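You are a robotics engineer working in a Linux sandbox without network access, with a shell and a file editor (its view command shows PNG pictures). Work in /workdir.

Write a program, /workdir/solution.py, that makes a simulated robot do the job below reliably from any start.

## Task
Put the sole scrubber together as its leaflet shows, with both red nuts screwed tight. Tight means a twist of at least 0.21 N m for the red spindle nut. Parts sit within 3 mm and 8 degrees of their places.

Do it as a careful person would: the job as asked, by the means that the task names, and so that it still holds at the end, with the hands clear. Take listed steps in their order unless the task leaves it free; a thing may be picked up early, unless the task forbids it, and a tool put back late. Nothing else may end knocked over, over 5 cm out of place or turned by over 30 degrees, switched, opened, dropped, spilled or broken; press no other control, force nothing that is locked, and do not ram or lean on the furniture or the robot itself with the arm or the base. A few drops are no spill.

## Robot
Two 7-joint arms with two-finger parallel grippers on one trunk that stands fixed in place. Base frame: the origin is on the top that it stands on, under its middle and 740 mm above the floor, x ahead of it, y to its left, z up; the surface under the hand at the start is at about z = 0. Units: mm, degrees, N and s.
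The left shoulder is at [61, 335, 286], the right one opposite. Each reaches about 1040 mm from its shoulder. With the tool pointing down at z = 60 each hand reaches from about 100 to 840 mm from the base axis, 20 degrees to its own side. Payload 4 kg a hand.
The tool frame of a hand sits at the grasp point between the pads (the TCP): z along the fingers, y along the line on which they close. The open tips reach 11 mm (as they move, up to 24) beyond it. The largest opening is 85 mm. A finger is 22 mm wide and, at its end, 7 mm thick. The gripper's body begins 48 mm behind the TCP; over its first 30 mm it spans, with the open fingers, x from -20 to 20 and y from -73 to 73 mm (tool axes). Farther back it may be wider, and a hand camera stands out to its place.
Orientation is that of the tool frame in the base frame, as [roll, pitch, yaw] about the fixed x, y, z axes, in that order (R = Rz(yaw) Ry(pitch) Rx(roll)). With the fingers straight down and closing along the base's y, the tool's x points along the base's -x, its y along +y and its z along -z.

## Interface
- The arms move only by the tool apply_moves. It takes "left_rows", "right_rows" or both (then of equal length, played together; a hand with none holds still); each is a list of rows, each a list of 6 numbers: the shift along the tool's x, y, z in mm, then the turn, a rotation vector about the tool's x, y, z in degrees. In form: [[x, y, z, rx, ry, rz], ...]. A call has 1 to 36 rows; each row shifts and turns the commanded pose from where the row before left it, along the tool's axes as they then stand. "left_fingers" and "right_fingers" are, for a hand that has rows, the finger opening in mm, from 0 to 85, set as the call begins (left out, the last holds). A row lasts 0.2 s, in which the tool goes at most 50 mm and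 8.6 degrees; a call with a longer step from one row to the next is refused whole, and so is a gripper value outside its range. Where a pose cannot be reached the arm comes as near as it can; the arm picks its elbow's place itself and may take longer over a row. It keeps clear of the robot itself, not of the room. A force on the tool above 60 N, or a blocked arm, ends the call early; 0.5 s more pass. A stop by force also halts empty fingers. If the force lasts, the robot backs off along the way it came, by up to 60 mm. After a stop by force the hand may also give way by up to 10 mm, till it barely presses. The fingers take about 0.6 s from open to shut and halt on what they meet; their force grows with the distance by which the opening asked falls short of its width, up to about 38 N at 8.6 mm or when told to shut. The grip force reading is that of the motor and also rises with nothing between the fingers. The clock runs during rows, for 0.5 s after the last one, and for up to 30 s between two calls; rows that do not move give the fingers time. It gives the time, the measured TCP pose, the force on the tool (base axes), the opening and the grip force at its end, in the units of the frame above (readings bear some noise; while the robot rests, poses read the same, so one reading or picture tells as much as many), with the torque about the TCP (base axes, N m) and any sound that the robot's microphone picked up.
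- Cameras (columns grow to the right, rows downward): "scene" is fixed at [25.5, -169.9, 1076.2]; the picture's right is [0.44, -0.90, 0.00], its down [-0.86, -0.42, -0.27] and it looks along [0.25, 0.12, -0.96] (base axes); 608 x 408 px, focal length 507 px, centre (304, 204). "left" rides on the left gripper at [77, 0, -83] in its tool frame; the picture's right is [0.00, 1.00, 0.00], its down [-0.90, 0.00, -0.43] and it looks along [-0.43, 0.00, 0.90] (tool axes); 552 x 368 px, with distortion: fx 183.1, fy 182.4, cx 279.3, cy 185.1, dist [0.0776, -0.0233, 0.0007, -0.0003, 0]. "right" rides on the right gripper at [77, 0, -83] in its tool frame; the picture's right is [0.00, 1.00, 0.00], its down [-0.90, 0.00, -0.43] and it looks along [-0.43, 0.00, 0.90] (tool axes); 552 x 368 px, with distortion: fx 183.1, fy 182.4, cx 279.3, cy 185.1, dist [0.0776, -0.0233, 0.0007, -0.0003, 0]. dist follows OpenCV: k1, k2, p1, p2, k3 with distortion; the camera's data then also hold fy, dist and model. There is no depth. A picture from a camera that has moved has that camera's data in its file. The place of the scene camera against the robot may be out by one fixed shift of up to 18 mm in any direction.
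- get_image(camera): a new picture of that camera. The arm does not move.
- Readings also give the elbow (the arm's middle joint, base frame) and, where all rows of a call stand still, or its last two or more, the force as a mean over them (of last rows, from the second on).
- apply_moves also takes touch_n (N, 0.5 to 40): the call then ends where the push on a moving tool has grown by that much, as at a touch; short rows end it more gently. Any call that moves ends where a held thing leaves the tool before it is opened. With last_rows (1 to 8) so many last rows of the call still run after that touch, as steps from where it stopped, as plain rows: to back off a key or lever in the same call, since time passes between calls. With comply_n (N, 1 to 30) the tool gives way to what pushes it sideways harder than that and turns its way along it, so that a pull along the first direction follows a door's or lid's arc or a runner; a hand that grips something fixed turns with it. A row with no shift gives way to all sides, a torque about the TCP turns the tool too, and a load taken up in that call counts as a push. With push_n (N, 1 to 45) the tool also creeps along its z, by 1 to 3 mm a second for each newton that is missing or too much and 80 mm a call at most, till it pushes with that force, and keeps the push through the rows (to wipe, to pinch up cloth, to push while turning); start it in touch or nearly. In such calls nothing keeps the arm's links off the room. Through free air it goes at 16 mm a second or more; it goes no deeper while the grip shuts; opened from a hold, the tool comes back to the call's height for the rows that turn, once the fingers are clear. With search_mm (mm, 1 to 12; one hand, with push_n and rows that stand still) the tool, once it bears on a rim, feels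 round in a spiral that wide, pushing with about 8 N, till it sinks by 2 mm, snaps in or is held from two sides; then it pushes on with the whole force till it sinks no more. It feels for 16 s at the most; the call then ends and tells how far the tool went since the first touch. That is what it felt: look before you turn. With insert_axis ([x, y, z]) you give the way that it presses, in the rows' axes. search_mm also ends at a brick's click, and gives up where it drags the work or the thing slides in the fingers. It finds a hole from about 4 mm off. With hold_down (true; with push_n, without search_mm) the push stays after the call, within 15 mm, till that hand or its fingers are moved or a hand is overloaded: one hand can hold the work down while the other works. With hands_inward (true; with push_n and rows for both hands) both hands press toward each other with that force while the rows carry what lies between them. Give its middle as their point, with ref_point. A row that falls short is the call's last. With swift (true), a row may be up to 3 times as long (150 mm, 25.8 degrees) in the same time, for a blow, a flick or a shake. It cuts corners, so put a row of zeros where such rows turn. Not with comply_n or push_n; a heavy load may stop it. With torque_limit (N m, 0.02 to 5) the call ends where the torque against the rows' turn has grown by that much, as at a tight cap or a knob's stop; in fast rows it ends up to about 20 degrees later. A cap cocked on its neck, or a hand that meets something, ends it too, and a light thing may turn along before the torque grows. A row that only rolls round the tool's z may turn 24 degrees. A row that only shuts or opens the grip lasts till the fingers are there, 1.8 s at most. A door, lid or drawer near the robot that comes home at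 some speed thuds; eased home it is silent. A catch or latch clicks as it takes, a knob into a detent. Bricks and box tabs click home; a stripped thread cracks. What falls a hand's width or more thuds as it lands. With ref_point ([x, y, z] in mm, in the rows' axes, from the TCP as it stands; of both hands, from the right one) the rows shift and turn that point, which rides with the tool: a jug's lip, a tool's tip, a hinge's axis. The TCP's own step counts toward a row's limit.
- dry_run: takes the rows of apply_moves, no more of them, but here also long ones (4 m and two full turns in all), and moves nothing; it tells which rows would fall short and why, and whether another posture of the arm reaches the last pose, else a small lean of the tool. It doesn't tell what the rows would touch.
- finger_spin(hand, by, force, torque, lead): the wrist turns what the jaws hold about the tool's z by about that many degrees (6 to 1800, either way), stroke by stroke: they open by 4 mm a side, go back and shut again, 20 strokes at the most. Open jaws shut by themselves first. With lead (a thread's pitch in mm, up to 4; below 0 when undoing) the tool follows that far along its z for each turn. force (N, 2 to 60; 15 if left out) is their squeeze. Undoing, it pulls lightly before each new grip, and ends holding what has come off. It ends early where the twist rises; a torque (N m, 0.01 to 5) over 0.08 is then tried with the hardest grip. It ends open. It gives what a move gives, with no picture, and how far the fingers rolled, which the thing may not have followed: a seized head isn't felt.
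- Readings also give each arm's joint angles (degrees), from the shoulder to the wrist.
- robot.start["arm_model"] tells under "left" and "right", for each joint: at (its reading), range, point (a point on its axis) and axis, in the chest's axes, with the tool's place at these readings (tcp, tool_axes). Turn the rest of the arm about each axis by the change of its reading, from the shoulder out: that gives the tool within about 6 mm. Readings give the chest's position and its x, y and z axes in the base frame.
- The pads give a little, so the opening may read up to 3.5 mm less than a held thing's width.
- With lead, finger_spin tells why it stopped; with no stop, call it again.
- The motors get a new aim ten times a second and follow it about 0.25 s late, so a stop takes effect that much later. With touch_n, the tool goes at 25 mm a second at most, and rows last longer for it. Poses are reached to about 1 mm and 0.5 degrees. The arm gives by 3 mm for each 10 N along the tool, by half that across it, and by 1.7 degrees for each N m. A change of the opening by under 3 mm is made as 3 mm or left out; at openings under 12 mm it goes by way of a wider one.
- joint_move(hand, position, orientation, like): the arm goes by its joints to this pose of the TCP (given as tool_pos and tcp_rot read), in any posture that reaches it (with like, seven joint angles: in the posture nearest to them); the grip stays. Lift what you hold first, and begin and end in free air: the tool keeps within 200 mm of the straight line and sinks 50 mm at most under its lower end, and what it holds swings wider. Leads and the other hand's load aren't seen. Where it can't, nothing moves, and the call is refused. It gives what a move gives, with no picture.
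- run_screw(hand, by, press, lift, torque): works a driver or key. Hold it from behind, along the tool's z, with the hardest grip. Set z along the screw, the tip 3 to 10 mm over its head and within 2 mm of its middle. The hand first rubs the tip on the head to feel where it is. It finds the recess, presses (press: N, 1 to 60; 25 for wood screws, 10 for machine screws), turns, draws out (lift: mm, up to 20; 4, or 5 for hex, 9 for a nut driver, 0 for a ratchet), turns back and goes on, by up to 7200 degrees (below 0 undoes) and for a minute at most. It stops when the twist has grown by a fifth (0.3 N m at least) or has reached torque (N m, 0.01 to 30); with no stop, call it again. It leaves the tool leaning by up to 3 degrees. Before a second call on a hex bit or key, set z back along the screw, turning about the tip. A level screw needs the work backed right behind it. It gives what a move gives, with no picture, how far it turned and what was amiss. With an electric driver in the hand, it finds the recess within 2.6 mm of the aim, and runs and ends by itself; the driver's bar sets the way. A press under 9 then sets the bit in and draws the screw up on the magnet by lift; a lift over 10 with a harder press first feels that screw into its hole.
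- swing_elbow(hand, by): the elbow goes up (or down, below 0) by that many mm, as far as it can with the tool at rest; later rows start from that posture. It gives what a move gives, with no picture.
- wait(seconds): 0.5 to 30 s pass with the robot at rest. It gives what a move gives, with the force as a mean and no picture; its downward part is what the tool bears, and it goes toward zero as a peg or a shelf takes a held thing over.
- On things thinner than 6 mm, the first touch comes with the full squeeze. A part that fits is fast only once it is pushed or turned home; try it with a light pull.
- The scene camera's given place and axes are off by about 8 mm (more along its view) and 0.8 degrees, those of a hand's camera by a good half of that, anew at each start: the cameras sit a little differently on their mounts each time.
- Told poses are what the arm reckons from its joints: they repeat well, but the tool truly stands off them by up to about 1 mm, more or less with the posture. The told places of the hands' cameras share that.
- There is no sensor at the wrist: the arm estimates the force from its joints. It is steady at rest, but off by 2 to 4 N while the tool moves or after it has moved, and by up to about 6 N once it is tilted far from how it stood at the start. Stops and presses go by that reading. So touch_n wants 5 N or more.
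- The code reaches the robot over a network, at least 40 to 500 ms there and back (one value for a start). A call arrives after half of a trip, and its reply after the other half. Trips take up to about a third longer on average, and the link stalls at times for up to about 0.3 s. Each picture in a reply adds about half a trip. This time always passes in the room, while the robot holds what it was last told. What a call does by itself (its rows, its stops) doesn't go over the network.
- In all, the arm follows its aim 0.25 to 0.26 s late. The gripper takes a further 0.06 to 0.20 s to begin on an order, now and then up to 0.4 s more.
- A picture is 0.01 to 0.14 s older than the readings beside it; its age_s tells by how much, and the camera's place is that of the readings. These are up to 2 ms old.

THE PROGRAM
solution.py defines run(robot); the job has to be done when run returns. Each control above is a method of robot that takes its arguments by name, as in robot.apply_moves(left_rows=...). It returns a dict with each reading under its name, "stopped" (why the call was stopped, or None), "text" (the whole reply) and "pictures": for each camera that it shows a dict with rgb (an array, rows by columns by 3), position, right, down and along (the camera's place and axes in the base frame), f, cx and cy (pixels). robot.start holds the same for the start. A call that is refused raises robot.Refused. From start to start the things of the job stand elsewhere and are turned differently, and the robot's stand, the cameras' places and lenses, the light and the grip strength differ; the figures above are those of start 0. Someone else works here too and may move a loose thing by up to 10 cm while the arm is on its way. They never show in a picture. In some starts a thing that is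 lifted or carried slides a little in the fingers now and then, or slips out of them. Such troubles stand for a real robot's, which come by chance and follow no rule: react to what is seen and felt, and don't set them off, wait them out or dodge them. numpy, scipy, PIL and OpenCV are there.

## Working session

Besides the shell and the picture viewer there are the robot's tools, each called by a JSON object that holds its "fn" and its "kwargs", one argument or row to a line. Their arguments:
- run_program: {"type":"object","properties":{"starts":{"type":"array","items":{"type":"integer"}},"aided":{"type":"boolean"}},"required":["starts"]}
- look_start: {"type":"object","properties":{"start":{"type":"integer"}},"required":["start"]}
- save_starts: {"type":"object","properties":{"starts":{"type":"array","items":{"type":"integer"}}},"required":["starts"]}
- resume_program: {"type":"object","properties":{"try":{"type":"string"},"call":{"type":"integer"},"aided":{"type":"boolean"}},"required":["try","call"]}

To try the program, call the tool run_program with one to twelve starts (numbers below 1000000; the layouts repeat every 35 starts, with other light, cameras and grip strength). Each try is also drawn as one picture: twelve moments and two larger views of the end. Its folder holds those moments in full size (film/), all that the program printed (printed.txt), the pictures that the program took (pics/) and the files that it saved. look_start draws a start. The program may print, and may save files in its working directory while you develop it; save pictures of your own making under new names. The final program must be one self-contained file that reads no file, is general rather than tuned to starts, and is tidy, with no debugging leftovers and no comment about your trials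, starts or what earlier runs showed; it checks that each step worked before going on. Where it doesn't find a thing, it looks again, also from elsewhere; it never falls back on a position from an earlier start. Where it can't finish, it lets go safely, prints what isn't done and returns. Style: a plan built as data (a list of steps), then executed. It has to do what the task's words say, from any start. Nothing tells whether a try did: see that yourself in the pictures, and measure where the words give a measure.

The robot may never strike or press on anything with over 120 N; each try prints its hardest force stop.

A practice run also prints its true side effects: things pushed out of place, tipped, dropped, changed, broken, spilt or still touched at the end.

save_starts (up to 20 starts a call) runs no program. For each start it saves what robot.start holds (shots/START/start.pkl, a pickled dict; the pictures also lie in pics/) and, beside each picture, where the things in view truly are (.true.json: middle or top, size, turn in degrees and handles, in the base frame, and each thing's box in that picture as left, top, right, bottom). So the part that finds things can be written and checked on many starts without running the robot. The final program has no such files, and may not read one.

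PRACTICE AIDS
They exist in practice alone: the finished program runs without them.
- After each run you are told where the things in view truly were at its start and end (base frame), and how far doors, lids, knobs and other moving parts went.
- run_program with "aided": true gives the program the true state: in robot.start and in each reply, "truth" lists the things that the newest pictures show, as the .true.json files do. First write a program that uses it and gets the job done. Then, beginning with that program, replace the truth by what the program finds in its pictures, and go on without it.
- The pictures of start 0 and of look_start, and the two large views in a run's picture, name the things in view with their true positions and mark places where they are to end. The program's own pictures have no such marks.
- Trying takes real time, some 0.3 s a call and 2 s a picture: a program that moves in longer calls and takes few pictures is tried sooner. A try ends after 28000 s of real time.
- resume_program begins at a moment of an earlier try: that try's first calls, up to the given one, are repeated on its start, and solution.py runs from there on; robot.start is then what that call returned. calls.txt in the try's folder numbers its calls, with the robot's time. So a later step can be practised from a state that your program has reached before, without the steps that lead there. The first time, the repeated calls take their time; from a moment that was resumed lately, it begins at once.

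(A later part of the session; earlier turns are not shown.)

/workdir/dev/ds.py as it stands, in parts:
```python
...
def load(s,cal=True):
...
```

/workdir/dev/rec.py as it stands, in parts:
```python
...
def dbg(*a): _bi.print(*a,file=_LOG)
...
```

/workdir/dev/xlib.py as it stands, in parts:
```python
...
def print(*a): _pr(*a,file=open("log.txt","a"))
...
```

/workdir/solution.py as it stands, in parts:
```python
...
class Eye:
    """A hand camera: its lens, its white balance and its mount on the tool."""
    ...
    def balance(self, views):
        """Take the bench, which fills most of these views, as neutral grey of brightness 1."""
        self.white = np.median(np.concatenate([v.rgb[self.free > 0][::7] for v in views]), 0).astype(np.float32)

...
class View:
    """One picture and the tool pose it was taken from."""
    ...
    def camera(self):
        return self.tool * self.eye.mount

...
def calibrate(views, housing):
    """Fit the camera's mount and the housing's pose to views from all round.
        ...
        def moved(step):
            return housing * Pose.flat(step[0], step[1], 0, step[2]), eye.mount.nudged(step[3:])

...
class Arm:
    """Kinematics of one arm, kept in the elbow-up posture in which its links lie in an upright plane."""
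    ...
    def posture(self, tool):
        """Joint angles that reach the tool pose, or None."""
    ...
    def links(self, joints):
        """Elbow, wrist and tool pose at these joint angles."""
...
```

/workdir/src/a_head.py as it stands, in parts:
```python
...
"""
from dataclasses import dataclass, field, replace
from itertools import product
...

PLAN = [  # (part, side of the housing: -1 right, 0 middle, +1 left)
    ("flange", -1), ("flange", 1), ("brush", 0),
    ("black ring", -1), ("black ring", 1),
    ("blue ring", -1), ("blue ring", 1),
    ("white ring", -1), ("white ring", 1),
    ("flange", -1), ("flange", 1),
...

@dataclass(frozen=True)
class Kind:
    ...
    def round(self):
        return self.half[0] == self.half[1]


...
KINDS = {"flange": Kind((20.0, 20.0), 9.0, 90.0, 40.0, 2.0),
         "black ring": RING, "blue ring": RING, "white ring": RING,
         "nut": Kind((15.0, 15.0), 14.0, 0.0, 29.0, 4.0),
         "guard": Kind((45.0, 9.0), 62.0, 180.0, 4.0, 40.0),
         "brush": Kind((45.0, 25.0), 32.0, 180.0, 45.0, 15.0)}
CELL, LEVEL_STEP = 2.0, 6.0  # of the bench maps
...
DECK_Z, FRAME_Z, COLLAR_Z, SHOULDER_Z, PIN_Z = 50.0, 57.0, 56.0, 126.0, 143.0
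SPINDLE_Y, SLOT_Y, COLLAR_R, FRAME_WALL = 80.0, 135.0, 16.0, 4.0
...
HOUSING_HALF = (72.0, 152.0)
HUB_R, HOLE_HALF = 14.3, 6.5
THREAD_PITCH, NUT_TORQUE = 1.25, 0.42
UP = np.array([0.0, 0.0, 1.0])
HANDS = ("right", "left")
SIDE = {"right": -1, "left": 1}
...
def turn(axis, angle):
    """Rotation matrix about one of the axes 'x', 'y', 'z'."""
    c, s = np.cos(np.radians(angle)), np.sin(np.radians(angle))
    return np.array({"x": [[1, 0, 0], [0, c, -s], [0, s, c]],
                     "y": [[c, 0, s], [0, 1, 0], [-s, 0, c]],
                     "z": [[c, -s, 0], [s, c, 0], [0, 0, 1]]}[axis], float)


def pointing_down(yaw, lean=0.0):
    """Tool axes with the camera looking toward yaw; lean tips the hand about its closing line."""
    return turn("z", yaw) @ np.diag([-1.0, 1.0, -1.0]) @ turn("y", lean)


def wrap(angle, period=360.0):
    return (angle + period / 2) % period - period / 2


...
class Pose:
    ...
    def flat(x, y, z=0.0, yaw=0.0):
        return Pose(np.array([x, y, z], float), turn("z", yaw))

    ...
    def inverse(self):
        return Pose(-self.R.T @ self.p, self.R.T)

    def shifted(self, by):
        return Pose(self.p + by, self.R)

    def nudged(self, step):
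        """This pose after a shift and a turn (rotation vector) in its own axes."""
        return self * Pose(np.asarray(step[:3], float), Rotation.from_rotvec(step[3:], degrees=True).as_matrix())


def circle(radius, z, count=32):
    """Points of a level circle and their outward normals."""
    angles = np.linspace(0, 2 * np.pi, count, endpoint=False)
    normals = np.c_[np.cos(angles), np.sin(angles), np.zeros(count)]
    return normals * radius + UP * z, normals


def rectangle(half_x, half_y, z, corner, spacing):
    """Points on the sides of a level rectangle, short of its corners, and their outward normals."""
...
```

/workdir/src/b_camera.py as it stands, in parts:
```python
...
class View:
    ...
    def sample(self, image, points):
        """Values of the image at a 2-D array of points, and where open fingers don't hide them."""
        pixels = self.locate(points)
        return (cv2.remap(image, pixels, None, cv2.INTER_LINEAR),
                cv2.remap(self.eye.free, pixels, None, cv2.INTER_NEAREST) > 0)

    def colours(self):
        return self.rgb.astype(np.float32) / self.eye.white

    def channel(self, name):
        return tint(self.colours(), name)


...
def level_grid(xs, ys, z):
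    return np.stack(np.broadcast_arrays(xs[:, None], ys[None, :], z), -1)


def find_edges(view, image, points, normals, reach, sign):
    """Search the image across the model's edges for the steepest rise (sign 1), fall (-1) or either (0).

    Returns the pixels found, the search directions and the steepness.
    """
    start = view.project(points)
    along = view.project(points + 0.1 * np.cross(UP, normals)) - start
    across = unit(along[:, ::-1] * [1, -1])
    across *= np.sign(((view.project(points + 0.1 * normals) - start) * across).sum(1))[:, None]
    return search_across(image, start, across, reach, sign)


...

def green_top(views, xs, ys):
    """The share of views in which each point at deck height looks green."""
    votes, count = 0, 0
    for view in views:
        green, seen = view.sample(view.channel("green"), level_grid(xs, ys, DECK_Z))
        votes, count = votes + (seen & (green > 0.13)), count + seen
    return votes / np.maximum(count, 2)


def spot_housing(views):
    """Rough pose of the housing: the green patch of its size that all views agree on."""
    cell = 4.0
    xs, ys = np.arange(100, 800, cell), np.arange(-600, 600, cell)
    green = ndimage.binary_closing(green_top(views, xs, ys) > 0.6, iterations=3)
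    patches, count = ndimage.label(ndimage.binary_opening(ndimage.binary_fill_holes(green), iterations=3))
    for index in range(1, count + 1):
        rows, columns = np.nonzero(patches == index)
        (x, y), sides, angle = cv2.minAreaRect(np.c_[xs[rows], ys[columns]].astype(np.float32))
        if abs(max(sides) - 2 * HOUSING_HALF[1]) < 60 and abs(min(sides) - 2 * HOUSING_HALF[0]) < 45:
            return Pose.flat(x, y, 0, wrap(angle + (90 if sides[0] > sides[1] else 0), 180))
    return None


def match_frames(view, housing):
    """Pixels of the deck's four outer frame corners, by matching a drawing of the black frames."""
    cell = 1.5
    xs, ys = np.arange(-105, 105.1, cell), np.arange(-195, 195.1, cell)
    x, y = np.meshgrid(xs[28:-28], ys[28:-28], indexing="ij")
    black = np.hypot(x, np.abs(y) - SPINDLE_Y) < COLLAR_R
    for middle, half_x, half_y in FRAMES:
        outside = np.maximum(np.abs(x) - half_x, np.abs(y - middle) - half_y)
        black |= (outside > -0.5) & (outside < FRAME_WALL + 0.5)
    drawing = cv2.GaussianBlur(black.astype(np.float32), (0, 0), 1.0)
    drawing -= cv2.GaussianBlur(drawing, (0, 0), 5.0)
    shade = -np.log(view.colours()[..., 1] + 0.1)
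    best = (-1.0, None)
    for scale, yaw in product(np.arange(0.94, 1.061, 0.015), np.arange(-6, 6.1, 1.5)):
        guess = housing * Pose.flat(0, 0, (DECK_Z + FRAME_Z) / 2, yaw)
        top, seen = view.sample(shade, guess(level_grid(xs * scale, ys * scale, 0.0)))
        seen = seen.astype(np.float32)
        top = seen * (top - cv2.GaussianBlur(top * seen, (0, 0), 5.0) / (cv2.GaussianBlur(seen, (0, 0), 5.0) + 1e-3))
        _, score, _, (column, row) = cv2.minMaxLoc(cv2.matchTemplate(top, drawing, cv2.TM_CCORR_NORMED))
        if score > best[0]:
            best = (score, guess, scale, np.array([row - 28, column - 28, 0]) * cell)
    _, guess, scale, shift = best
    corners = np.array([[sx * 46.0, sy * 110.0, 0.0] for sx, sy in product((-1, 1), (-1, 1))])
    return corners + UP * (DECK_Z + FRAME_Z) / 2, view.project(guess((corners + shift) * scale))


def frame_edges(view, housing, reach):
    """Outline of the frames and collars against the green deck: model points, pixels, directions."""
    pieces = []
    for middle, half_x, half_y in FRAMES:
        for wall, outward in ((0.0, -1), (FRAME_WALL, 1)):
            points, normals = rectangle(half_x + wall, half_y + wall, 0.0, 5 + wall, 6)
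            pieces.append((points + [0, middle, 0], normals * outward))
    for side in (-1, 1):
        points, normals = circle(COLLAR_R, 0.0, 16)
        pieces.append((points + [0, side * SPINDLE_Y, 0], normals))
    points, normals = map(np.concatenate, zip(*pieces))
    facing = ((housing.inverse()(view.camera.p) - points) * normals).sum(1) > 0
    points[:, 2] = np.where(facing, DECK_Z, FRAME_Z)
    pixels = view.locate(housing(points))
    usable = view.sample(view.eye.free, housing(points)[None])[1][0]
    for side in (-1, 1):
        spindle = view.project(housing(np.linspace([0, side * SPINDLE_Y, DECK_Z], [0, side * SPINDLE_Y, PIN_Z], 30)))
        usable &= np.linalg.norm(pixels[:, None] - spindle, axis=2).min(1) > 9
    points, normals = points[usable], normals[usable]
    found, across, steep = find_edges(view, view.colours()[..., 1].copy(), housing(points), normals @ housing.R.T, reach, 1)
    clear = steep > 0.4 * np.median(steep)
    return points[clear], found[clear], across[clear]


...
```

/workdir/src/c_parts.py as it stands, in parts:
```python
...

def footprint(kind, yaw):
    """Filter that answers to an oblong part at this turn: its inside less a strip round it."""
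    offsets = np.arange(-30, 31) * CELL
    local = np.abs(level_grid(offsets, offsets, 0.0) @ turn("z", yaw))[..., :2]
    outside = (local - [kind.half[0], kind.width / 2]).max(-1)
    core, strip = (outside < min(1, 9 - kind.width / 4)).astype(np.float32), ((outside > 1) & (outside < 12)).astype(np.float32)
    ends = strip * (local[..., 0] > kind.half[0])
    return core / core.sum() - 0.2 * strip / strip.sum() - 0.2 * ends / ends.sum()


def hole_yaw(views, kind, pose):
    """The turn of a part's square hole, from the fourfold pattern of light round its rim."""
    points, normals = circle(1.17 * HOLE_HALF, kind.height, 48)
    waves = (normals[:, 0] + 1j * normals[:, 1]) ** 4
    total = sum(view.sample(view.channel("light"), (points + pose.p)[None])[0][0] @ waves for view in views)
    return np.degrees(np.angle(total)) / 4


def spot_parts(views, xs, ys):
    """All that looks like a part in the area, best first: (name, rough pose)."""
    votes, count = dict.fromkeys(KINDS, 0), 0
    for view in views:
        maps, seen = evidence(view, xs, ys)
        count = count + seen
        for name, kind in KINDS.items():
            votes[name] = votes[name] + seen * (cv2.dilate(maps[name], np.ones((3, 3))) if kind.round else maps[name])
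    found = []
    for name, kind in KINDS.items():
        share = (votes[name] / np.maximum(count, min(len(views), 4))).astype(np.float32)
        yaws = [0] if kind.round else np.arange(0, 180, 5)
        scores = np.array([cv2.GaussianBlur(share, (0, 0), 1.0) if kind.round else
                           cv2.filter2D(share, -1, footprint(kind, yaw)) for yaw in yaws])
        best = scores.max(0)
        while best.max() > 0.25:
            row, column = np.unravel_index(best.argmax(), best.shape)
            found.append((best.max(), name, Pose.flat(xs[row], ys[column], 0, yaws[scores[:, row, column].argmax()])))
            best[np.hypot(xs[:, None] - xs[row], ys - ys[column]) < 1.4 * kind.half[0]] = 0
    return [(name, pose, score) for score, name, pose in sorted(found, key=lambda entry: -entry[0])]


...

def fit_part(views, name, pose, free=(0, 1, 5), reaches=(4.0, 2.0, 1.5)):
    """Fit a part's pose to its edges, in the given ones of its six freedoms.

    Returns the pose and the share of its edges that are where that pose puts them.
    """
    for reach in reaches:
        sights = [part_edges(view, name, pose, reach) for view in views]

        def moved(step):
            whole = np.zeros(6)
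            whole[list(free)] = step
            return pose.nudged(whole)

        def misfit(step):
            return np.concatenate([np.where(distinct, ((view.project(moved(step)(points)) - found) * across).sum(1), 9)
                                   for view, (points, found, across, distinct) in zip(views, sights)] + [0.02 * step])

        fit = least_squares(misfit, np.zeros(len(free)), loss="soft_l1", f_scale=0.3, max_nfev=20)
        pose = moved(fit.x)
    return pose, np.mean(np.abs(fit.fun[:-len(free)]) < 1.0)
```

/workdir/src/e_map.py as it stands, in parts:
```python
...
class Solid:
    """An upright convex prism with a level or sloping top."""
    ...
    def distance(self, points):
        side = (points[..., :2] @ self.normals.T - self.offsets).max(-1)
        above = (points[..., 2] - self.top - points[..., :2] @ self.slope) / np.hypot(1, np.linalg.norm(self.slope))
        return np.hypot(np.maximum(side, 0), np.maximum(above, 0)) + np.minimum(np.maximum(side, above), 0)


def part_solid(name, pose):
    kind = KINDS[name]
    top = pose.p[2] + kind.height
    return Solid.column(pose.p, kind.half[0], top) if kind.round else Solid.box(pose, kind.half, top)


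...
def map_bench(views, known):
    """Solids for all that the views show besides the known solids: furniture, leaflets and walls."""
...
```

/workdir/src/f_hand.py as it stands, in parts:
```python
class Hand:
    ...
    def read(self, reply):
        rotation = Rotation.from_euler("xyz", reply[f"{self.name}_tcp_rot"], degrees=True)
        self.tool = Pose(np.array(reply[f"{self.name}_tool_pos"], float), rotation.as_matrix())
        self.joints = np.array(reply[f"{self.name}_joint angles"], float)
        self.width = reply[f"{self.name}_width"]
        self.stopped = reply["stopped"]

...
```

```bash
cd /workdir && python - <<'E'
s=open('src/a_head.py').read()
i=s.index('PLAN = ['); j=s.index('@dataclass(frozen=True)')
s=s[:i]+'''PLAN = [  # (action, part, side of the housing: -1 right, 0 middle, +1 left)
    ("mount", "flange", -1), ("mount", "flange", 1), ("mount", "brush", 0),
    ("mount", "black ring", -1), ("mount", "black ring", 1),
    ("mount", "blue ring", -1), ("mount", "blue ring", 1),
    ("mount", "white ring", -1), ("mount", "white ring", 1),
    ("mount", "flange", -1), ("mount", "flange", 1),
    ("mount", "guard", -1), ("mount", "guard", 1),
    ("mount", "nut", -1), ("tighten", "nut", -1),
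    ("mount", "nut", 1), ("tighten", "nut", 1),
]


'''+s[j:]
open('src/a_head.py','w').write(s)

s=open('src/c_parts.py').read()
i=s.index('def footprint'); j=s.index('def hole_yaw')
s=s[:i]+s[j:]
s=s.replace('''        yaws = [0] if kind.round else np.arange(0, 180, 5)
        scores = np.array([cv2.GaussianBlur(share, (0, 0), 1.0) if kind.round else
                           cv2.filter2D(share, -1, footprint(kind, yaw)) for yaw in yaws])
        best = scores.max(0)
''','''        best, yaws = ((cv2.GaussianBlur(share, (0, 0), 1.0), np.zeros_like(share)) if kind.round else
                      match_oblong(share, CELL, kind.half[0], kind.width / 2 + 1))
''').replace("yaws[scores[:, row, column].argmax()]","yaws[row, column]")
s=s.replace('''    points, normals = circle(1.17 * HOLE_HALF, kind.height, 48)
    waves = (normals[:, 0] + 1j * normals[:, 1]) ** 4
    total = sum(view.sample(view.channel("light"), (points + pose.p)[None])[0][0] @ waves for view in views)
''','''    spokes = circle(1, 0, 48)[1]
    points = np.multiply.outer([1.05, 1.17, 1.3], spokes) * HOLE_HALF + pose.p + UP * kind.height
    waves = (spokes[:, 0] + 1j * spokes[:, 1]) ** 4
    total = sum(view.sample(view.channel("light"), points)[0].sum(0) @ waves for view in views)
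''')
s=s.replace('''    return [(name, pose, score) for score, name, pose in''','''    return [(name, pose) for _, name, pose in''')
s=s.replace("def fit_part(views, name, pose, free=(0, 1, 5), reaches=(4.0, 2.0, 1.5)):","def fit_part(views, name, pose, free, reaches=(4.0, 2.0, 1.5)):")
s+='''

def measure(views, name, pose):
    """Pose of a part that stands level about here, and the share of its edges that bear it out."""
    kind = KINDS[name]
    if kind.period != 90:
        return fit_part(views, name, pose, (0, 1) if kind.round else (0, 1, 5))
    for reaches in ((4.0, 2.0), (1.5,)):
        pose, support = fit_part(views, name, Pose.flat(*pose.p, hole_yaw(views, kind, pose)), (0, 1), reaches)
    return Pose.flat(*pose.p, hole_yaw(views, kind, pose)), support
'''
open('src/c_parts.py','w').write(s)

s=open('src/b_camera.py').read()
i=s.index('def green_top'); j=s.index('def match_frames')
s=s[:i]+'''def spot_housing(views):
    """Rough pose of the housing: the green oblong of its size that the views agree on."""
    xs, ys = np.arange(100, 800, 2 * CELL), np.arange(-600, 600, 2 * CELL)
    votes, count = 0, 0
    for view in views:
        green, seen = view.sample(view.channel("green"), level_grid(xs, ys, DECK_Z))
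        votes, count = votes + (seen & (green > 0.13)), count + seen
    green = ndimage.grey_closing(votes / np.maximum(count, 2), 5) ** 3
    scores, yaws = match_oblong(green.astype(np.float32), 2 * CELL, *HOUSING_HALF)
    row, column = np.unravel_index(scores.argmax(), scores.shape)
    return Pose.flat(xs[row], ys[column], 0, wrap(yaws[row, column], 180)) if scores.max() > 0.3 else None


'''+s[j:]
s=s.replace('''def find_edges(''','''def match_oblong(image, cell, half_x, half_y):
    """For each cell of a map, how well an oblong there is filled and set off from its rim, and its best turn."""
    reach = int((np.hypot(half_x, half_y) + 15) / cell)
    offsets, yaws, scores = np.arange(-reach, reach + 1) * cell, np.arange(0, 180, 3), []
    for yaw in yaws:
        beyond = np.abs(level_grid(offsets, offsets, 0.0) @ turn("z", yaw))[..., :2] - [half_x, half_y]
        core, rim = beyond.max(-1) < 0, (beyond.max(-1) >= 0) & (beyond.max(-1) < 12)
        ends, sides = rim & (beyond[..., 0] >= 0), rim & (beyond[..., 1] >= 0)
        scores.append(cv2.filter2D(image, -1, core / core.sum() - 0.25 * (ends / ends.sum() + sides / sides.sum())))
    return np.max(scores, 0), yaws[np.argmax(scores, 0)]


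def find_edges(''')
s=s.replace('''    def colours(self):''','''    def shows(self, points):
        return self.sample(self.eye.free, points[None])[1][0]

    def colours(self):''').replace("view.sample(view.eye.free, housing(points)[None])[1][0]","view.shows(housing(points))")
open('src/b_camera.py','w').write(s)
E
cat > dev/t_h.py <<'E'
exec(open('dev/ds.py').read())
for s in range(20):
    st,eyes,views,T,H=load(s); out=[]
    for vs in (views[:8],views[14:22]):
        P=spot_housing(vs); out.append(P and (np.round(P.p[:2]-H.p[:2]),round(P.yaw)))
    print(s,out)
E
python dev/t_h.py
```

```text
0 [(array([-8., -0.]), 0), (array([-8., -0.]), 0)]
1 [(array([-8., -4.]), 0), (array([-8.,  4.]), 0)]
2 [(array([-6., -2.]), 0), (array([-6.,  2.]), 0)]
3 [(array([-8., -3.]), 0), (array([-8.,  5.]), 0)]
4 [(array([-8., -0.]), 0), (array([-8.,  4.]), 0)]
5 [(array([-8.,  0.]), 0), (array([-8.,  4.]), 0)]
6 [(array([-8., -4.]), 0), (array([-8.,  4.]), 0)]
7 [(array([-9.,  0.]), 0), (array([-9., 20.]), 0)]
8 [(array([-6., -2.]), 0), (array([-6., 26.]), 0)]
9 [(array([-8.,  2.]), 0), (array([-8., 10.]), 0)]
10 [(array([-8.,  0.]), 0), (array([-8.,  4.]), 0)]
11 [(array([-9., -1.]), 0), (array([-9.,  3.]), 0)]
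12 [(array([-9., -1.]), 0), (array([-9.,  3.]), 0)]
13 [(array([-8., -1.]), 0), (array([-8., -1.]), 0)]
14 [(array([-8.,  0.]), 0), (array([-8.,  4.]), 0)]
15 [(array([-8.,  0.]), 0), (array([-8.,  4.]), 0)]
16 [(array([-8., -2.]), 0), (array([-8.,  2.]), 0)]
17 [(array([-6.,  2.]), 0), (array([-6.,  6.]), 0)]
18 [(array([-6., -1.]), 0), (array([-6.,  7.]), 0)]
19 [(array([-9.,  0.]), 0), (array([-5., 24.]), 0)]
```

```bash
cd /workdir && cat > src/f_hand.py <<'E'
class Setback(Exception):
    """Something did not go as planned; the step can be tried anew."""


class Hand:
    """One arm with its gripper and camera, as the program drives it."""

    def __init__(self, robot, name):
        self.robot, self.name = robot, name
        self.arm = Arm(robot.start, name)
        self.load = None  # the grasp, while a part is held
        self.read(robot.start)
        self.aim = self.tool  # the commanded pose, from which rows go on
        self.over = None  # the pose in free air from which the hand went down to its work
        self.parked = False
        self.eye = Eye(robot.start["pictures"][name], self.tool)

    def read(self, reply):
        rotation = Rotation.from_euler("xyz", reply[f"{self.name}_tcp_rot"], degrees=True)
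        self.tool = Pose(np.array(reply[f"{self.name}_tool_pos"], float), rotation.as_matrix())
        self.joints = np.array(reply[f"{self.name}_joint angles"], float)
        self.width = reply[f"{self.name}_width"]
        self.stopped = reply["stopped"]

    def holds(self, kind):
        return abs(self.width - kind.width) < min(3.5, 0.5 * kind.width)

    def check_load(self):
        if self.load and not self.holds(self.load.part.kind):
            raise Setback(f"the {self.load.part.name} is no longer in the fingers")

    def look(self):
        return View(self.eye, self.robot.get_image(camera=self.name)["pictures"][self.name]["rgb"], self.tool)

    def swing(self, joints, splits=2):
        """Go to a posture by the joints, in halves if need be."""
        goal = self.arm.links(joints)[2]
        angles = Rotation.from_matrix(goal.R).as_euler("xyz", degrees=True)
        try:
            self.read(self.robot.joint_move(hand=self.name, position=goal.p.tolist(), orientation=angles.tolist(),
                                            like=joints.tolist()))
        except self.robot.Refused as refusal:
            if not splits:
                raise Setback(f"a move was refused: {refusal}") from refusal
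            self.swing((self.joints + joints) / 2, splits - 1)
            return self.swing(joints, splits - 1)
        arrived = not self.stopped and np.linalg.norm(self.tool.p - goal.p) < 4
        self.aim, self.over, self.parked = goal if arrived else self.tool, None, False
        self.check_load()
        if not arrived:
            raise Setback(f"the arm did not arrive: {self.stopped}")

    def slide(self, goal, step=30.0, opening=None, **options):
        """Go straight to a pose; true if the tool got there with no stop."""
        start = self.aim
        way, twist = goal.p - start.p, Rotation.from_matrix(start.R.T @ goal.R).as_rotvec(degrees=True)
        count = int(np.clip(np.ceil(max(np.linalg.norm(way) / step, np.linalg.norm(twist) / 6)), 1, 36))
        axes = [start.nudged([0, 0, 0, *twist * k / count]).R for k in range(count)]
        options[f"{self.name}_rows"] = [[*(R.T @ way / count).tolist(), *(twist / count).tolist()] for R in axes]
        if opening is not None:
            options[f"{self.name}_fingers"] = float(opening)
        self.read(self.robot.apply_moves(**options))
        arrived = not self.stopped and np.linalg.norm(self.tool.p - goal.p) < 5
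        if arrived:
            self.aim = goal
        elif "row's line" in (self.stopped or ""):
            share = np.clip((self.tool.p - start.p) @ way / max(way @ way, 1e-9), 0, 1)
            self.aim = start.nudged([*start.R.T @ way * share, *twist * share])
        else:
            self.aim = self.tool
        self.check_load()
        return arrived

    def move(self, goal, **options):
        if not self.slide(goal, **options):
            raise Setback(f"the tool did not arrive: {self.stopped}")

    def grip(self, opening):
        self.slide(self.aim, opening=opening)

    def let_go(self, kind):
        self.load = None
        self.grip(kind.width + 11)

    def spin(self, torque):
        """Screw down the nut between the fingers; true once the twist has risen to the torque."""
        self.read(self.robot.finger_spin(hand=self.name, by=1440, force=15, torque=torque, lead=THREAD_PITCH))
        self.aim = self.tool
        return "rose to the torque" in (self.stopped or "")


E
cat > src/g_plan.py <<'E'
# ---------------------------------------------------------------- choosing grasps and ways

PARK = np.array([0.0, -10, 0, 40, 0, 50, 90])
LEANS = (0, 10, -10, 20, -20, 30, 40)
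APPROACH = (0, 15, 35, 70, 110, 150)  # checked distances back from a grasp; the last is where the arm swings in
HOVER_Z = 180.0  # of a part's foot over the housing
LOWEST_ON_SPINDLE = 75.0  # any lower and the spindle's pin would meet the palm
SPARE = 16.0  # how much wider than a part the fingers come down on it


def tip_reach(opening):
    """How far the fingertips stand beyond the TCP."""
    return np.interp(opening, [10, 30, 40, 50, 55, 65, 75, 85], [24.5, 23.7, 22.6, 21.1, 20.1, 17.8, 14.8, 11.0])


def hand_balls(opening):
    """Balls that cover the hand: rows of x, y, z in the tool's axes and radius."""
    tip, half = tip_reach(opening), opening / 2
    finger = np.array([(x, half + 3.5, tip - 3.5, 3.5) for x in (-7.5, 0, 7.5)]
                      + [(x, half + 6.5, tip - 19, 6.5) for x in (-5, 5)]
                      + [(x, half + 17, -30, 14) for x in (-5, 5)]
                      + [(0, half + 9, tip - 36, 11), (0, min(half + 20, 51), -55, 21), (0, 45, -85, 22)])
    body = [(0, 0, -88, 40), (77, 0, -92, 26), (45, 0, -118, 24)] + [(0, 0, -z, 46) for z in range(130, 320, 36)]
    return np.r_[finger, finger * [1, -1, 1, 1], body]


def load_balls(kind, hold):
    """Balls that cover the foot of a part, in the axes of the tool that holds it."""
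    rim = circle(kind.half[0] - 5, 5)[0] if kind.round else rectangle(kind.half[0] - 5, kind.half[1] - 5, 5, 0, 15)[0]
    return np.c_[hold.inverse()(rim), np.full(len(rim), 5)]


def clearance(arm, postures, balls, solids):
    """The least gap between the solids and the arm, with these balls on its tool, in any of the postures."""
    points = []
    for joints in postures:
        elbow, wrist, tool = arm.links(joints)
        points.append(np.r_[tool(balls[:, :3]), np.linspace(wrist, elbow, 7), np.linspace(elbow, arm.shoulder, 9)[:5]])
    points, radii = np.array(points), np.r_[balls[:, 3], np.full(12, 50.0)]
    return min((solid.distance(points) - radii).min() for solid in solids)


def room(arm, tools, balls, solids):
    """The clearance along a row of tool poses; far below zero if the arm can't follow them smoothly."""
    postures = [arm.posture(tool) for tool in tools]
    if any(joints is None for joints in postures) or np.abs(np.diff(postures, axis=0)).max(initial=0) > 35:
        return -999.0
    return clearance(arm, postures, balls, solids)


def best_of(options, cost, merit, cap):
    """The option whose capped merit less its cost is highest, and that score."""
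    best, top = None, -100.0
    for option in sorted(options, key=cost):
        if cap - cost(option) <= top:
            break
        score = min(merit(option), cap) - cost(option)
        if score > top:
            best, top = option, score
    return best, top


@dataclass(eq=False)
class Part:
    name: str
    pose: Pose = None  # None while it isn't known where the part is
    mounted: bool = False
    tries: list = field(default_factory=list)  # the grasps that were tried on it

    @property
    def kind(self):
        return KINDS[self.name]


@dataclass
class Grasp:
    hand: Hand
    part: Part
    yaw: float
    lean: float

    def tool(self, back=0.0):
        """The tool's pose with the pads on the part, or so far back along the fingers."""
        kind, pose = self.part.kind, self.part.pose
        axes = pointing_down(self.yaw if kind.round else self.yaw + wrap(pose.yaw - self.yaw, 180), self.lean)
        tip = tip_reach(kind.width)
        pinch = axes @ [-4 * np.clip(self.lean / 20, -1, 1), 0, tip - 6]
        drop = -tip * axes[2, 2] + 11 * abs(axes[2, 0])
        return Pose(pose.p + [-pinch[0], -pinch[1], kind.floor + drop] - back * axes[:, 2], axes)

    def hold(self):
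        return self.part.pose.inverse() * self.tool()

    def cost(self):
        """Prefer an upright hand, a short reach, the arm that is at work already, and no repeat of a failure."""
        repeats = sum(3 + 7 * (other.hand is self.hand) * np.exp(-abs(wrap(other.yaw - self.yaw)) / 40
                                                                 - abs(other.lean - self.lean) / 20)
                      for other in self.part.tries)
        offset = self.part.pose.p - self.hand.arm.shoulder
        return (0.15 * abs(self.lean) + 0.15 * max(-self.lean, 0) + 0.006 * np.hypot(*offset[:2]) + repeats
                + 1.0 * self.hand.parked + 0.002 * abs(wrap(self.yaw - np.degrees(np.arctan2(offset[1], offset[0])) - 90)))


class Bench:
    """What is known of the bench: the housing as each arm reckons it, the parts, and all else as solids."""

    def __init__(self, hands):
        self.hands, self.housing, self.others = hands, {}, []
        self.parts = [Part(name) for action, name, _ in PLAN if action == "mount"]

    def loose(self, name=None):
        return [part for part in self.parts if part.pose and not part.mounted and name in (None, part.name)]

    def solids(self, hand, without=None, axis=None):
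        """All that this hand has to keep off, but for one part or what stands on one upright axis."""
        housing = self.housing[hand.name]
        things = [part_solid(part.name, part.pose) for part in self.parts if part.pose and part is not without]
        things += [Solid.column(housing([0, side * SPINDLE_Y, 0]), 7, PIN_Z) for side in (-1, 1)]
        things = [solid for solid in things if axis is None or np.hypot(*(solid.middle - axis)[:2]) > 6]
        bases = [Solid.column(other.arm.shoulder, 48, 345 if other is hand else 760) for other in self.hands]
        trunk = Solid.column(np.zeros(2), 60, 1100)
        return things + bases + [trunk, Solid.box(housing, HOUSING_HALF, FRAME_Z)] + self.others

    def seat(self, hand, name, side):
        """Where the next part of this name goes."""
        housing = self.housing[hand.name]
        if not KINDS[name].round:
            return housing * Pose.flat(0, side * SLOT_Y, DECK_Z)
        axis = housing([0, side * SPINDLE_Y, 0])
        below = [part.kind.height for part in self.parts if part.mounted and np.hypot(*(part.pose.p - axis)[:2]) < 6]
        return housing * Pose.flat(0, side * SPINDLE_Y, COLLAR_Z + sum(below))

    def placing(self, hand, part, hold, side):
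        """The best of the turns in which a part, so held, fits its seat, and the clearance there."""
        kind, seat = part.kind, self.seat(hand, part.name, side)
        lowest = max(seat.p[2], LOWEST_ON_SPINDLE * kind.round)
        balls, solids = hand_balls(kind.width + 11), self.solids(hand, part, seat.p)

        def merit(pose):
            tools = [pose.shifted(UP * (z - seat.p[2])) * hold for z in np.linspace(lowest, HOVER_Z, 4)]
            return room(hand.arm, tools, balls, solids)

        def cost(pose):
            joints = hand.arm.posture(pose * hold)
            return 0 if joints is None else abs(joints[6]) / 200 + max(25 - abs(joints[5]), 0) / 10

        return best_of([seat * Pose.flat(0, 0, 0, yaw) for yaw in np.arange(0, 360, kind.period or 30)], cost, merit, 6)

    def picking(self, grasp, solids):
        """The clearance on the way down to a grasp and up again."""
        kind, arm = grasp.part.kind, grasp.hand.arm
        tools = [grasp.tool(back) for back in APPROACH]
        return min(room(arm, tools, hand_balls(kind.width + SPARE), solids),
                   room(arm, tools, load_balls(kind, grasp.hold()), solids) + 8)

    def choose_grasp(self, name, side):
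        """The loose part of this name, the arm and the grasp with the most room at both ends."""
        options = [Grasp(hand, part, yaw, lean) for part, hand, lean in product(self.loose(name), self.hands, LEANS)
                   for yaw in part.pose.yaw + np.arange(0, 360, 15 if part.kind.round else 180)]
        solids = {(hand, part): self.solids(hand, part) for part, hand in product(self.loose(name), self.hands)}

        def merit(grasp):
            gap = self.picking(grasp, solids[grasp.hand, grasp.part])
            if gap < -30:
                return gap
            return min(gap, 14) + 2 * min(gap - 4, 0) + min(self.placing(grasp.hand, grasp.part, grasp.hold(), side)[1] - 5, 0)

        return best_of(options, Grasp.cost, merit, 14)[0]

    def route(self, hand, goal):
        """Postures by which the arm swings to a goal posture with room to spare."""
        balls, held = hand_balls(hand.width), hand.load and hand.load.part
        if held:
            balls = np.r_[balls, load_balls(held.kind, hand.load.hold())]
        solids = self.solids(hand, held) + [Solid.column(np.zeros(2), 3000, 0.0)]

        def raised(joints):
            return [joints - [0, pitch, 0, bend, 0, 0, 0] for pitch, bend in ((10, 0), (10, 15), (20, 25), (0, 40))
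                    if joints[3] - bend > 25 and joints[1] - pitch > -30]

        def merit(way):
            legs = zip([hand.joints] + way, way)
            return clearance(hand.arm, np.concatenate([np.linspace(*leg, 16)[1:] for leg in legs])[:-1], balls, solids)

        vias = raised(hand.joints) + raised(goal) + raised((hand.joints + goal) / 2)
        ways = [[goal]] + [[via, goal] for via in vias] + [[*two, goal] for two in product(raised(hand.joints), raised(goal))]
        return best_of(ways, lambda way: 3 * len(way), merit, 28)[0] or [goal]


E
cat > src/h_job.py <<'E'
# ---------------------------------------------------------------- the job

SURVEY = [  # x, y (outward), z, yaw (outward), lean: views that cover an arm's half of the bench
    (420, 200, 300, 10, 0), (520, 300, 320, 20, -10), (480, 290, 280, 90, -15), (310, 290, 270, 95, -20),
    (330, 300, 270, 165, -20), (340, 150, 270, 180, 0), (210, 90, 270, 180, -10), (250, 100, 270, 265, -15)]
ROUND_THE_HOUSING = [  # ahead, aside, z, yaw: views for the calibration
    (35, 0, 235, 270), (30, -60, 205, 180), (30, 60, 205, 180), (35, 0, 235, 90), (30, 60, 205, 5), (30, -60, 205, 5)]
PECKS = {  # shifts along a part's x and y, and turns, tried in this order where it doesn't go in
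    True: [(0, 0, 0), (1, 0, 0), (-1, 0, 0), (0, 1, 0), (0, -1, 0), (0, 0, 4), (0, 0, -4), (1.2, 1.2, 0),
           (-1.2, 1.2, 0), (-1.2, -1.2, 0), (1.2, -1.2, 0), (2.2, 0, 0), (-2.2, 0, 0), (0, 2.2, 0), (0, -2.2, 0)],
    False: [(0, 0, 0), (1, 0, 0), (-1, 0, 0), (0, 1, 0), (0, -1, 0), (1, 1, 0), (-1, 1, 0), (-1, -1, 0), (1, -1, 0),
            (0, 0, 1.2), (0, 0, -1.2), (2, 0.5, 0), (2, -0.5, 0), (-2, -0.5, 0), (-2, 0.5, 0), (0, 2, 0), (0, -2, 0)]}
SUPPORT = {"guard": 0.35, "brush": 0.35}  # share of its edges by which a part counts as seen; 0.6 for the others
ATTEMPTS = 8


class Job:
    def __init__(self, robot):
        self.hands = [Hand(robot, name) for name in HANDS]
        self.bench = Bench(self.hands)

    # ---- moving about

    def park(self, hand):
        if not hand.parked:
            self.rise(hand)
            for joints in self.bench.route(hand, PARK) if self.bench.others else [PARK]:
                hand.swing(joints)
            hand.parked = True

    @staticmethod
    def rise(hand):
        if hand.over:
            hand.move(hand.over)
            hand.over = None

    def travel(self, hand, tool):
        """Swing the hand to a pose in free air, with the other arm out of the way."""
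        for other in self.hands:
            self.rise(other) if other is hand else self.park(other)
        goal = hand.arm.posture(tool)
        if goal is None:
            raise Setback("a pose is out of reach")
        for joints in self.bench.route(hand, goal) if self.bench.others else [goal]:
            hand.swing(joints)

    def tour(self, hand, tools):
        """Pictures from those of the poses that the hand gets to."""
        views = []
        for tool in tools:
            with suppress(Setback):
                self.travel(hand, tool)
                views.append(hand.look())
        return views

    # ---- looking

    def overview(self, hand, lift=0):
        side = SIDE[hand.name]
        return self.tour(hand, [Pose(np.array([x, side * y, z + lift]), pointing_down(side * yaw, lean))
                                for x, y, z, yaw, lean in SURVEY])

    def circle_housing(self, hand, housing):
        side = SIDE[hand.name]
        return self.tour(hand, [Pose((housing * Pose.flat(0, 0, 0, side * yaw))([ahead, side * aside, z]),
                                     pointing_down(housing.yaw + side * yaw)) for ahead, aside, z, yaw in ROUND_THE_HOUSING])

    def survey(self):
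        """Calibrate both cameras, and find the housing, the parts and all that is in the way."""
        bench, views, housing = self.bench, [], None
        for hand in self.hands:
            wide = self.overview(hand)
            hand.eye.balance(wide)
            housing = housing or spot_housing(wide) or spot_housing(self.overview(hand, lift=60))
            if not housing:
                raise Setback("the housing was not found")
            close = self.circle_housing(hand, housing)
            housing, misfit = calibrate(close, housing) if len(close) > 3 else (None, np.inf)
            if misfit > 0.7:
                raise Setback("the views of the housing do not agree")
            bench.housing[hand.name] = housing
            views += wide + close
        self.update(views)
        bench.others = map_bench(views, bench.solids(self.hands[0]))

    def sight(self, views, name, pose):
        """Measure a part near this pose in the nearest views that show it; None if they don't bear it out."""
        rim = pose(circle(0.7 * KINDS[name].half[1], KINDS[name].height / 2, 6)[0])
        views = sorted((view for view in views if view.shows(rim).all()), key=lambda v: np.linalg.norm(v.camera.p - pose.p))
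        for chosen in [views[:4]] + [[view] for view in views[:4] if len(views) > 1] if views else []:
            found, support = measure(chosen, name, pose)
            if support > SUPPORT.get(name, 0.6) and np.linalg.norm(found.p - pose.p) < 12:
                return found
        return None

    def update(self, views, middle=(380, 0), reach=(400, 620)):
        """Bring the loose parts' places up to date from these views; true if any lies elsewhere than thought."""
        bench, seen, news = self.bench, [], []
        xs, ys = (np.arange(centre - half, centre + half, CELL) for centre, half in zip(middle, reach))
        housing = Solid.box(bench.housing[HANDS[0]], HOUSING_HALF, FRAME_Z)
        for name, rough in spot_parts(views, xs, ys):
            hidden = min(solid.distance(rough.p) for solid in bench.others + [housing]) < -8
            pose = not hidden and self.sight(views, name, rough)
            same = [part for part in bench.loose(name) if pose and np.linalg.norm(part.pose.p - pose.p) < 10]
            if same:
                seen.append(same[0])
            elif pose:
                news.append((name, pose))
        changed = False
        for name, pose in news:
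            def strayed(part):
                return np.linalg.norm(part.pose.p - pose.p) if part.pose else 139

            missing = [part for part in bench.parts if part.name == name and not part.mounted and part not in seen
                       and strayed(part) < 140 and not (part.pose and self.sight(views, name, part.pose))]
            if missing:
                part = min(missing, key=strayed)
                part.pose, part.tries, changed = pose, [], True
                seen.append(part)
        return changed

    def search(self, middle):
        """Look at a place from several sides, and take in the parts that lie round it."""
        hand = min(self.hands, key=lambda other: np.linalg.norm(other.arm.shoulder - middle) + 150 * other.parked)
        solids, tools = self.bench.solids(hand), []
        for quarter in range(0, 360, 90):
            options = [Pose(turn("z", quarter + yaw) @ [-back, 0, z] + middle * [1, 1, 0], pointing_down(quarter + yaw, lean))
                       for yaw, back, z, lean in product((0, -30, 30), (-30, 40, 120), (200, 260), (0, -20, 20))]
            tools += [tool for tool in options if room(hand.arm, [tool], hand_balls(85), solids) > 25][:1]
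        self.rise(hand)
        hand.grip(85)
        views = self.tour(hand, tools)
        return bool(views) and self.update(views, middle[:2], (240, 240))

    def search_all(self):
        for hand in self.hands:
            self.rise(hand)
            hand.grip(85)
        self.update([view for hand in self.hands for view in self.overview(hand)])

    # ---- handling

    def confirm(self, grasp):
        """Measure the part from where the hand is, and make sure that nothing round it has been moved."""
        part, view = grasp.part, grasp.hand.look()
        pose = self.sight([view], part.name, part.pose)
        if pose:
            part.pose = pose
        if self.update([view], part.pose.p[:2], (160, 160)):
            raise Setback("a part has been moved")
        if not pose:
            place, part.pose = part.pose.p, None
            self.search(place)
            raise Setback(f"the {part.name} was not seen where it lay")

    def pick(self, grasp):
        """Take the part and lift it; returns the tool's pose in the part's frame."""
        hand, part, kind = grasp.hand, grasp.part, grasp.part.kind
        part.tries.append(grasp)
        self.travel(hand, grasp.tool(APPROACH[-1]))
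        self.confirm(grasp)
        hand.over = grasp.tool(APPROACH[-1])
        hand.move(grasp.tool(70), opening=kind.width + SPARE, touch_n=12)
        self.confirm(grasp)
        hand.move(grasp.tool(), step=5, touch_n=8)
        hand.grip(0)
        pose = hand.holds(kind) and self.sight([hand.look()], part.name, part.pose)
        if not pose:
            hand.grip(kind.width + SPARE)
            raise Setback(f"the fingers did not close well on the {part.name}")
        part.pose, hand.load = pose, grasp
        hold = pose.inverse() * hand.aim
        self.rise(hand)
        return hold

    def insert(self, hand, kind, hold, seat):
        """Lower the held part into its seat, feeling round where it lands on an edge."""
        def tool(z, peck):
            return (seat * Pose.flat(peck[0], peck[1], z - seat.p[2], peck[2])) * hold

        def foot():
            return (hand.tool * hold.inverse()).p[2]

        entry = PIN_Z if kind.round else FRAME_Z
        lowest = max(seat.p[2], LOWEST_ON_SPINDLE * kind.round)
        goal, enough = (lowest - 2.5 * (lowest == seat.p[2]), lowest + 2.5) if kind.period else (PIN_Z - 12, PIN_Z - 4)
        hand.move(tool(entry + 5, (0, 0, 0)), touch_n=12 if not kind.round else 20)
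        for peck in PECKS[kind.round]:
            if any(peck):
                hand.move(tool(foot() + 3, peck))
            hand.slide(tool(goal, peck), step=2.0 if kind.round else 1.0, touch_n=6 if kind.round else 5)
            if foot() < enough:
                return
        raise Setback("the part does not go into its seat")

    def mount(self, name, side):
        bench = self.bench
        if not bench.loose(name):
            self.search_all()
        grasp = bench.choose_grasp(name, side)
        if not grasp:
            raise Setback(f"no {name} was found within reach")
        hand, part = grasp.hand, grasp.part
        hold = self.pick(grasp)
        seat = bench.placing(hand, part, hold, side)[0]
        if not seat:
            raise Setback(f"the {name} can't be set in as it is held")
        hover = seat.shifted(UP * (HOVER_Z - seat.p[2])) * hold
        self.travel(hand, hover)
        hand.over = hover
        hand.look()
        self.insert(hand, part.kind, hold, seat)
        hand.let_go(part.kind)
        part.pose, part.mounted = seat, True
        self.rise(hand)
        hand.look()

    def tighten(self, name, side):
        bench = self.bench
        housing = bench.housing[HANDS[0]]
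        nut = min((part for part in bench.parts if part.name == name and part.mounted),
                  key=lambda part: np.linalg.norm(part.pose.p - housing([0, side * SPINDLE_Y, 0])))
        hand = min(self.hands, key=lambda other: np.linalg.norm(other.arm.shoulder - nut.pose.p) + 150 * other.parked)
        nut.pose = bench.housing[hand.name] * Pose.flat(0, side * SPINDLE_Y, PIN_Z - 8)
        offset = nut.pose.p - hand.arm.shoulder
        grasp = Grasp(hand, nut, np.degrees(np.arctan2(offset[1], offset[0])) + 180, 0)
        self.travel(hand, grasp.tool(50))
        hand.over = grasp.tool(50)
        hand.grip(nut.kind.width + SPARE)
        hand.look()
        hand.move(grasp.tool(), step=5, touch_n=8)
        stops = 0
        for _ in range(6):
            stops = stops + 1 if hand.spin(NUT_TORQUE) else 0
            if stops == 2:
                break
        hand.move(hand.aim.shifted(UP * 50))
        hand.over = None
        hand.look()

    def recover(self):
        """After a setback: put back what is still held, note what is lost, and get into free air."""
        for hand in self.hands:
            grasp = hand.load
            if grasp and hand.holds(grasp.part.kind):
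                self.travel(hand, grasp.tool(APPROACH[-1]))
                hand.over = hand.aim
                hand.slide(grasp.tool(25), touch_n=10)
                hand.slide(grasp.tool(-4), step=2, touch_n=6)
                hand.let_go(grasp.part.kind)
            elif grasp:
                hand.load, grasp.part.pose = None, None
                self.search(hand.tool.p)
            self.rise(hand)

    def attempt(self, action, *details):
        """Carry out one step, anew after each setback; returns what kept it from being done, if anything."""
        trouble = None
        for _ in range(ATTEMPTS):
            try:
                self.recover()
                return getattr(self, action)(*details)
            except Setback as setback:
                trouble = setback
        return trouble


def run(robot):
    job = Job(robot)
    steps = [("survey",)] + PLAN
    for index, step in enumerate(steps):
        trouble = job.attempt(*step)
        if trouble:
            print(f"Stopped, as {trouble}. Not done: {steps[index:]}")
            break
    else:
        print("The sole scrubber is put together and both nuts are tight.")
    for hand in job.hands:
        job.attempt("park", hand)
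E
sed -i 's/^from dataclasses import dataclass, field, replace/from contextlib import suppress\nfrom dataclasses import dataclass, field/' src/a_head.py
cat > dev/hooks.py <<'E'


# ---- dev hooks
def _kindof(n):
    for k,v in {'black brush':'black ring','blue brush':'blue ring','white brush':'white ring','flange':'flange','nut':'nut','guard':'guard','sole brush':'brush'}.items():
        if k in n: return v
def _near(name,p):
    c=[t for t in REC.truth if _kindof(t['name'])==name]
    if not c: return None
    t=min(c,key=lambda t:np.linalg.norm(np.array(t['centre'])-p)); return t['centre'],t['yaw'],t['tilt']
def _wrapm(cls,name,pre=None,post=None):
    f=getattr(cls,name)
    def g(*a,**k):
        if pre: pre(*a,**k)
        try: r=f(*a,**k)
        except Setback as e:
            if not getattr(e,'told',0): e.told=1; dbg(f'!! #{REC.n} t={REC.clock} SETBACK in {name}:',e)
            raise
        if post: post(r,*a,**k)
        return r
    setattr(cls,name,g)
_wrapm(Job,'mount',lambda j,n,s:dbg(f'== #{REC.n} t={REC.clock} mount',n,s))
_wrapm(Job,'tighten',lambda j,n,s:dbg(f'== #{REC.n} t={REC.clock} tighten',n,s))
_wrapm(Job,'recover'); _wrapm(Job,'travel')
_wrapm(Job,'search',lambda j,m:dbg('search',m))
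_wrapm(Job,'search_all',lambda j:dbg('search_all'))
_wrapm(Job,'survey',None,lambda r,j:dbg('survey',{h:(P.p,round(P.yaw,2)) for h,P in j.bench.housing.items()},'missing',[p.name for p in j.bench.parts if not p.pose],'solids',len(j.bench.others)))
_wrapm(Job,'update',None,lambda r,j,v,*a:(r and len(v)<20) and dbg('update changed',[(p.name,p.pose and p.pose.p[:2].round()) for p in j.bench.parts if not p.mounted]))
_wrapm(Job,'pick',lambda j,g:dbg(f'pick {g.hand.name} {g.part.pose.p[:2].round()} yaw {g.yaw%360:.0f} lean {g.lean} gap {j.bench.picking(g,j.bench.solids(g.hand,g.part)):.1f}'),
       lambda r,j,g:dbg('  held',g.part.pose.p[:2],round(g.part.pose.yaw,1),'w',g.hand.width,'truth',_near(g.part.name,g.part.pose.p)))
_wrapm(Job,'insert',lambda j,h,k,hold,seat:(setattr(REC,'n0',REC.n),dbg('  hover',seat.p,round(seat.yaw),'truth',_near(h.load.part.name,seat.p+UP*100))),
       lambda r,j,h,k,hold,seat:dbg('  in: calls',REC.n-REC.n0,'foot %.1f'%(h.tool*hold.inverse()).p[2]))
_wrapm(Bench,'route',None,lambda r,b,h,g:len(r)>1 and dbg('  route',len(r)))
_wrapm(Hand,'spin',None,lambda r,h,t:dbg('  spin',r,h.tool.p,REC.clock))
E
cat > mk.sh <<'E'
#!/bin/sh
cd /workdir
if [ "$1" = final ]; then cat src/[a-h]_*.py > solution.py; else cat src/[a-h]_*.py dev/hooks.py dev/rec.py > solution.py; fi
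python -m pyflakes solution.py 2>/dev/null; python -c "import solution"; rm -f log.txt
E
chmod +x mk.sh; for f in src/[a-g]_*.py; do python - "$f" <<'E'
import sys
s=open(sys.argv[1]).read().rstrip('\n')+'\n\n\n'; open(sys.argv[1],'w').write(s)
E
done; ./mk.sh; wc solution.py
```

```text
 1274  7470 61521 solution.py
```

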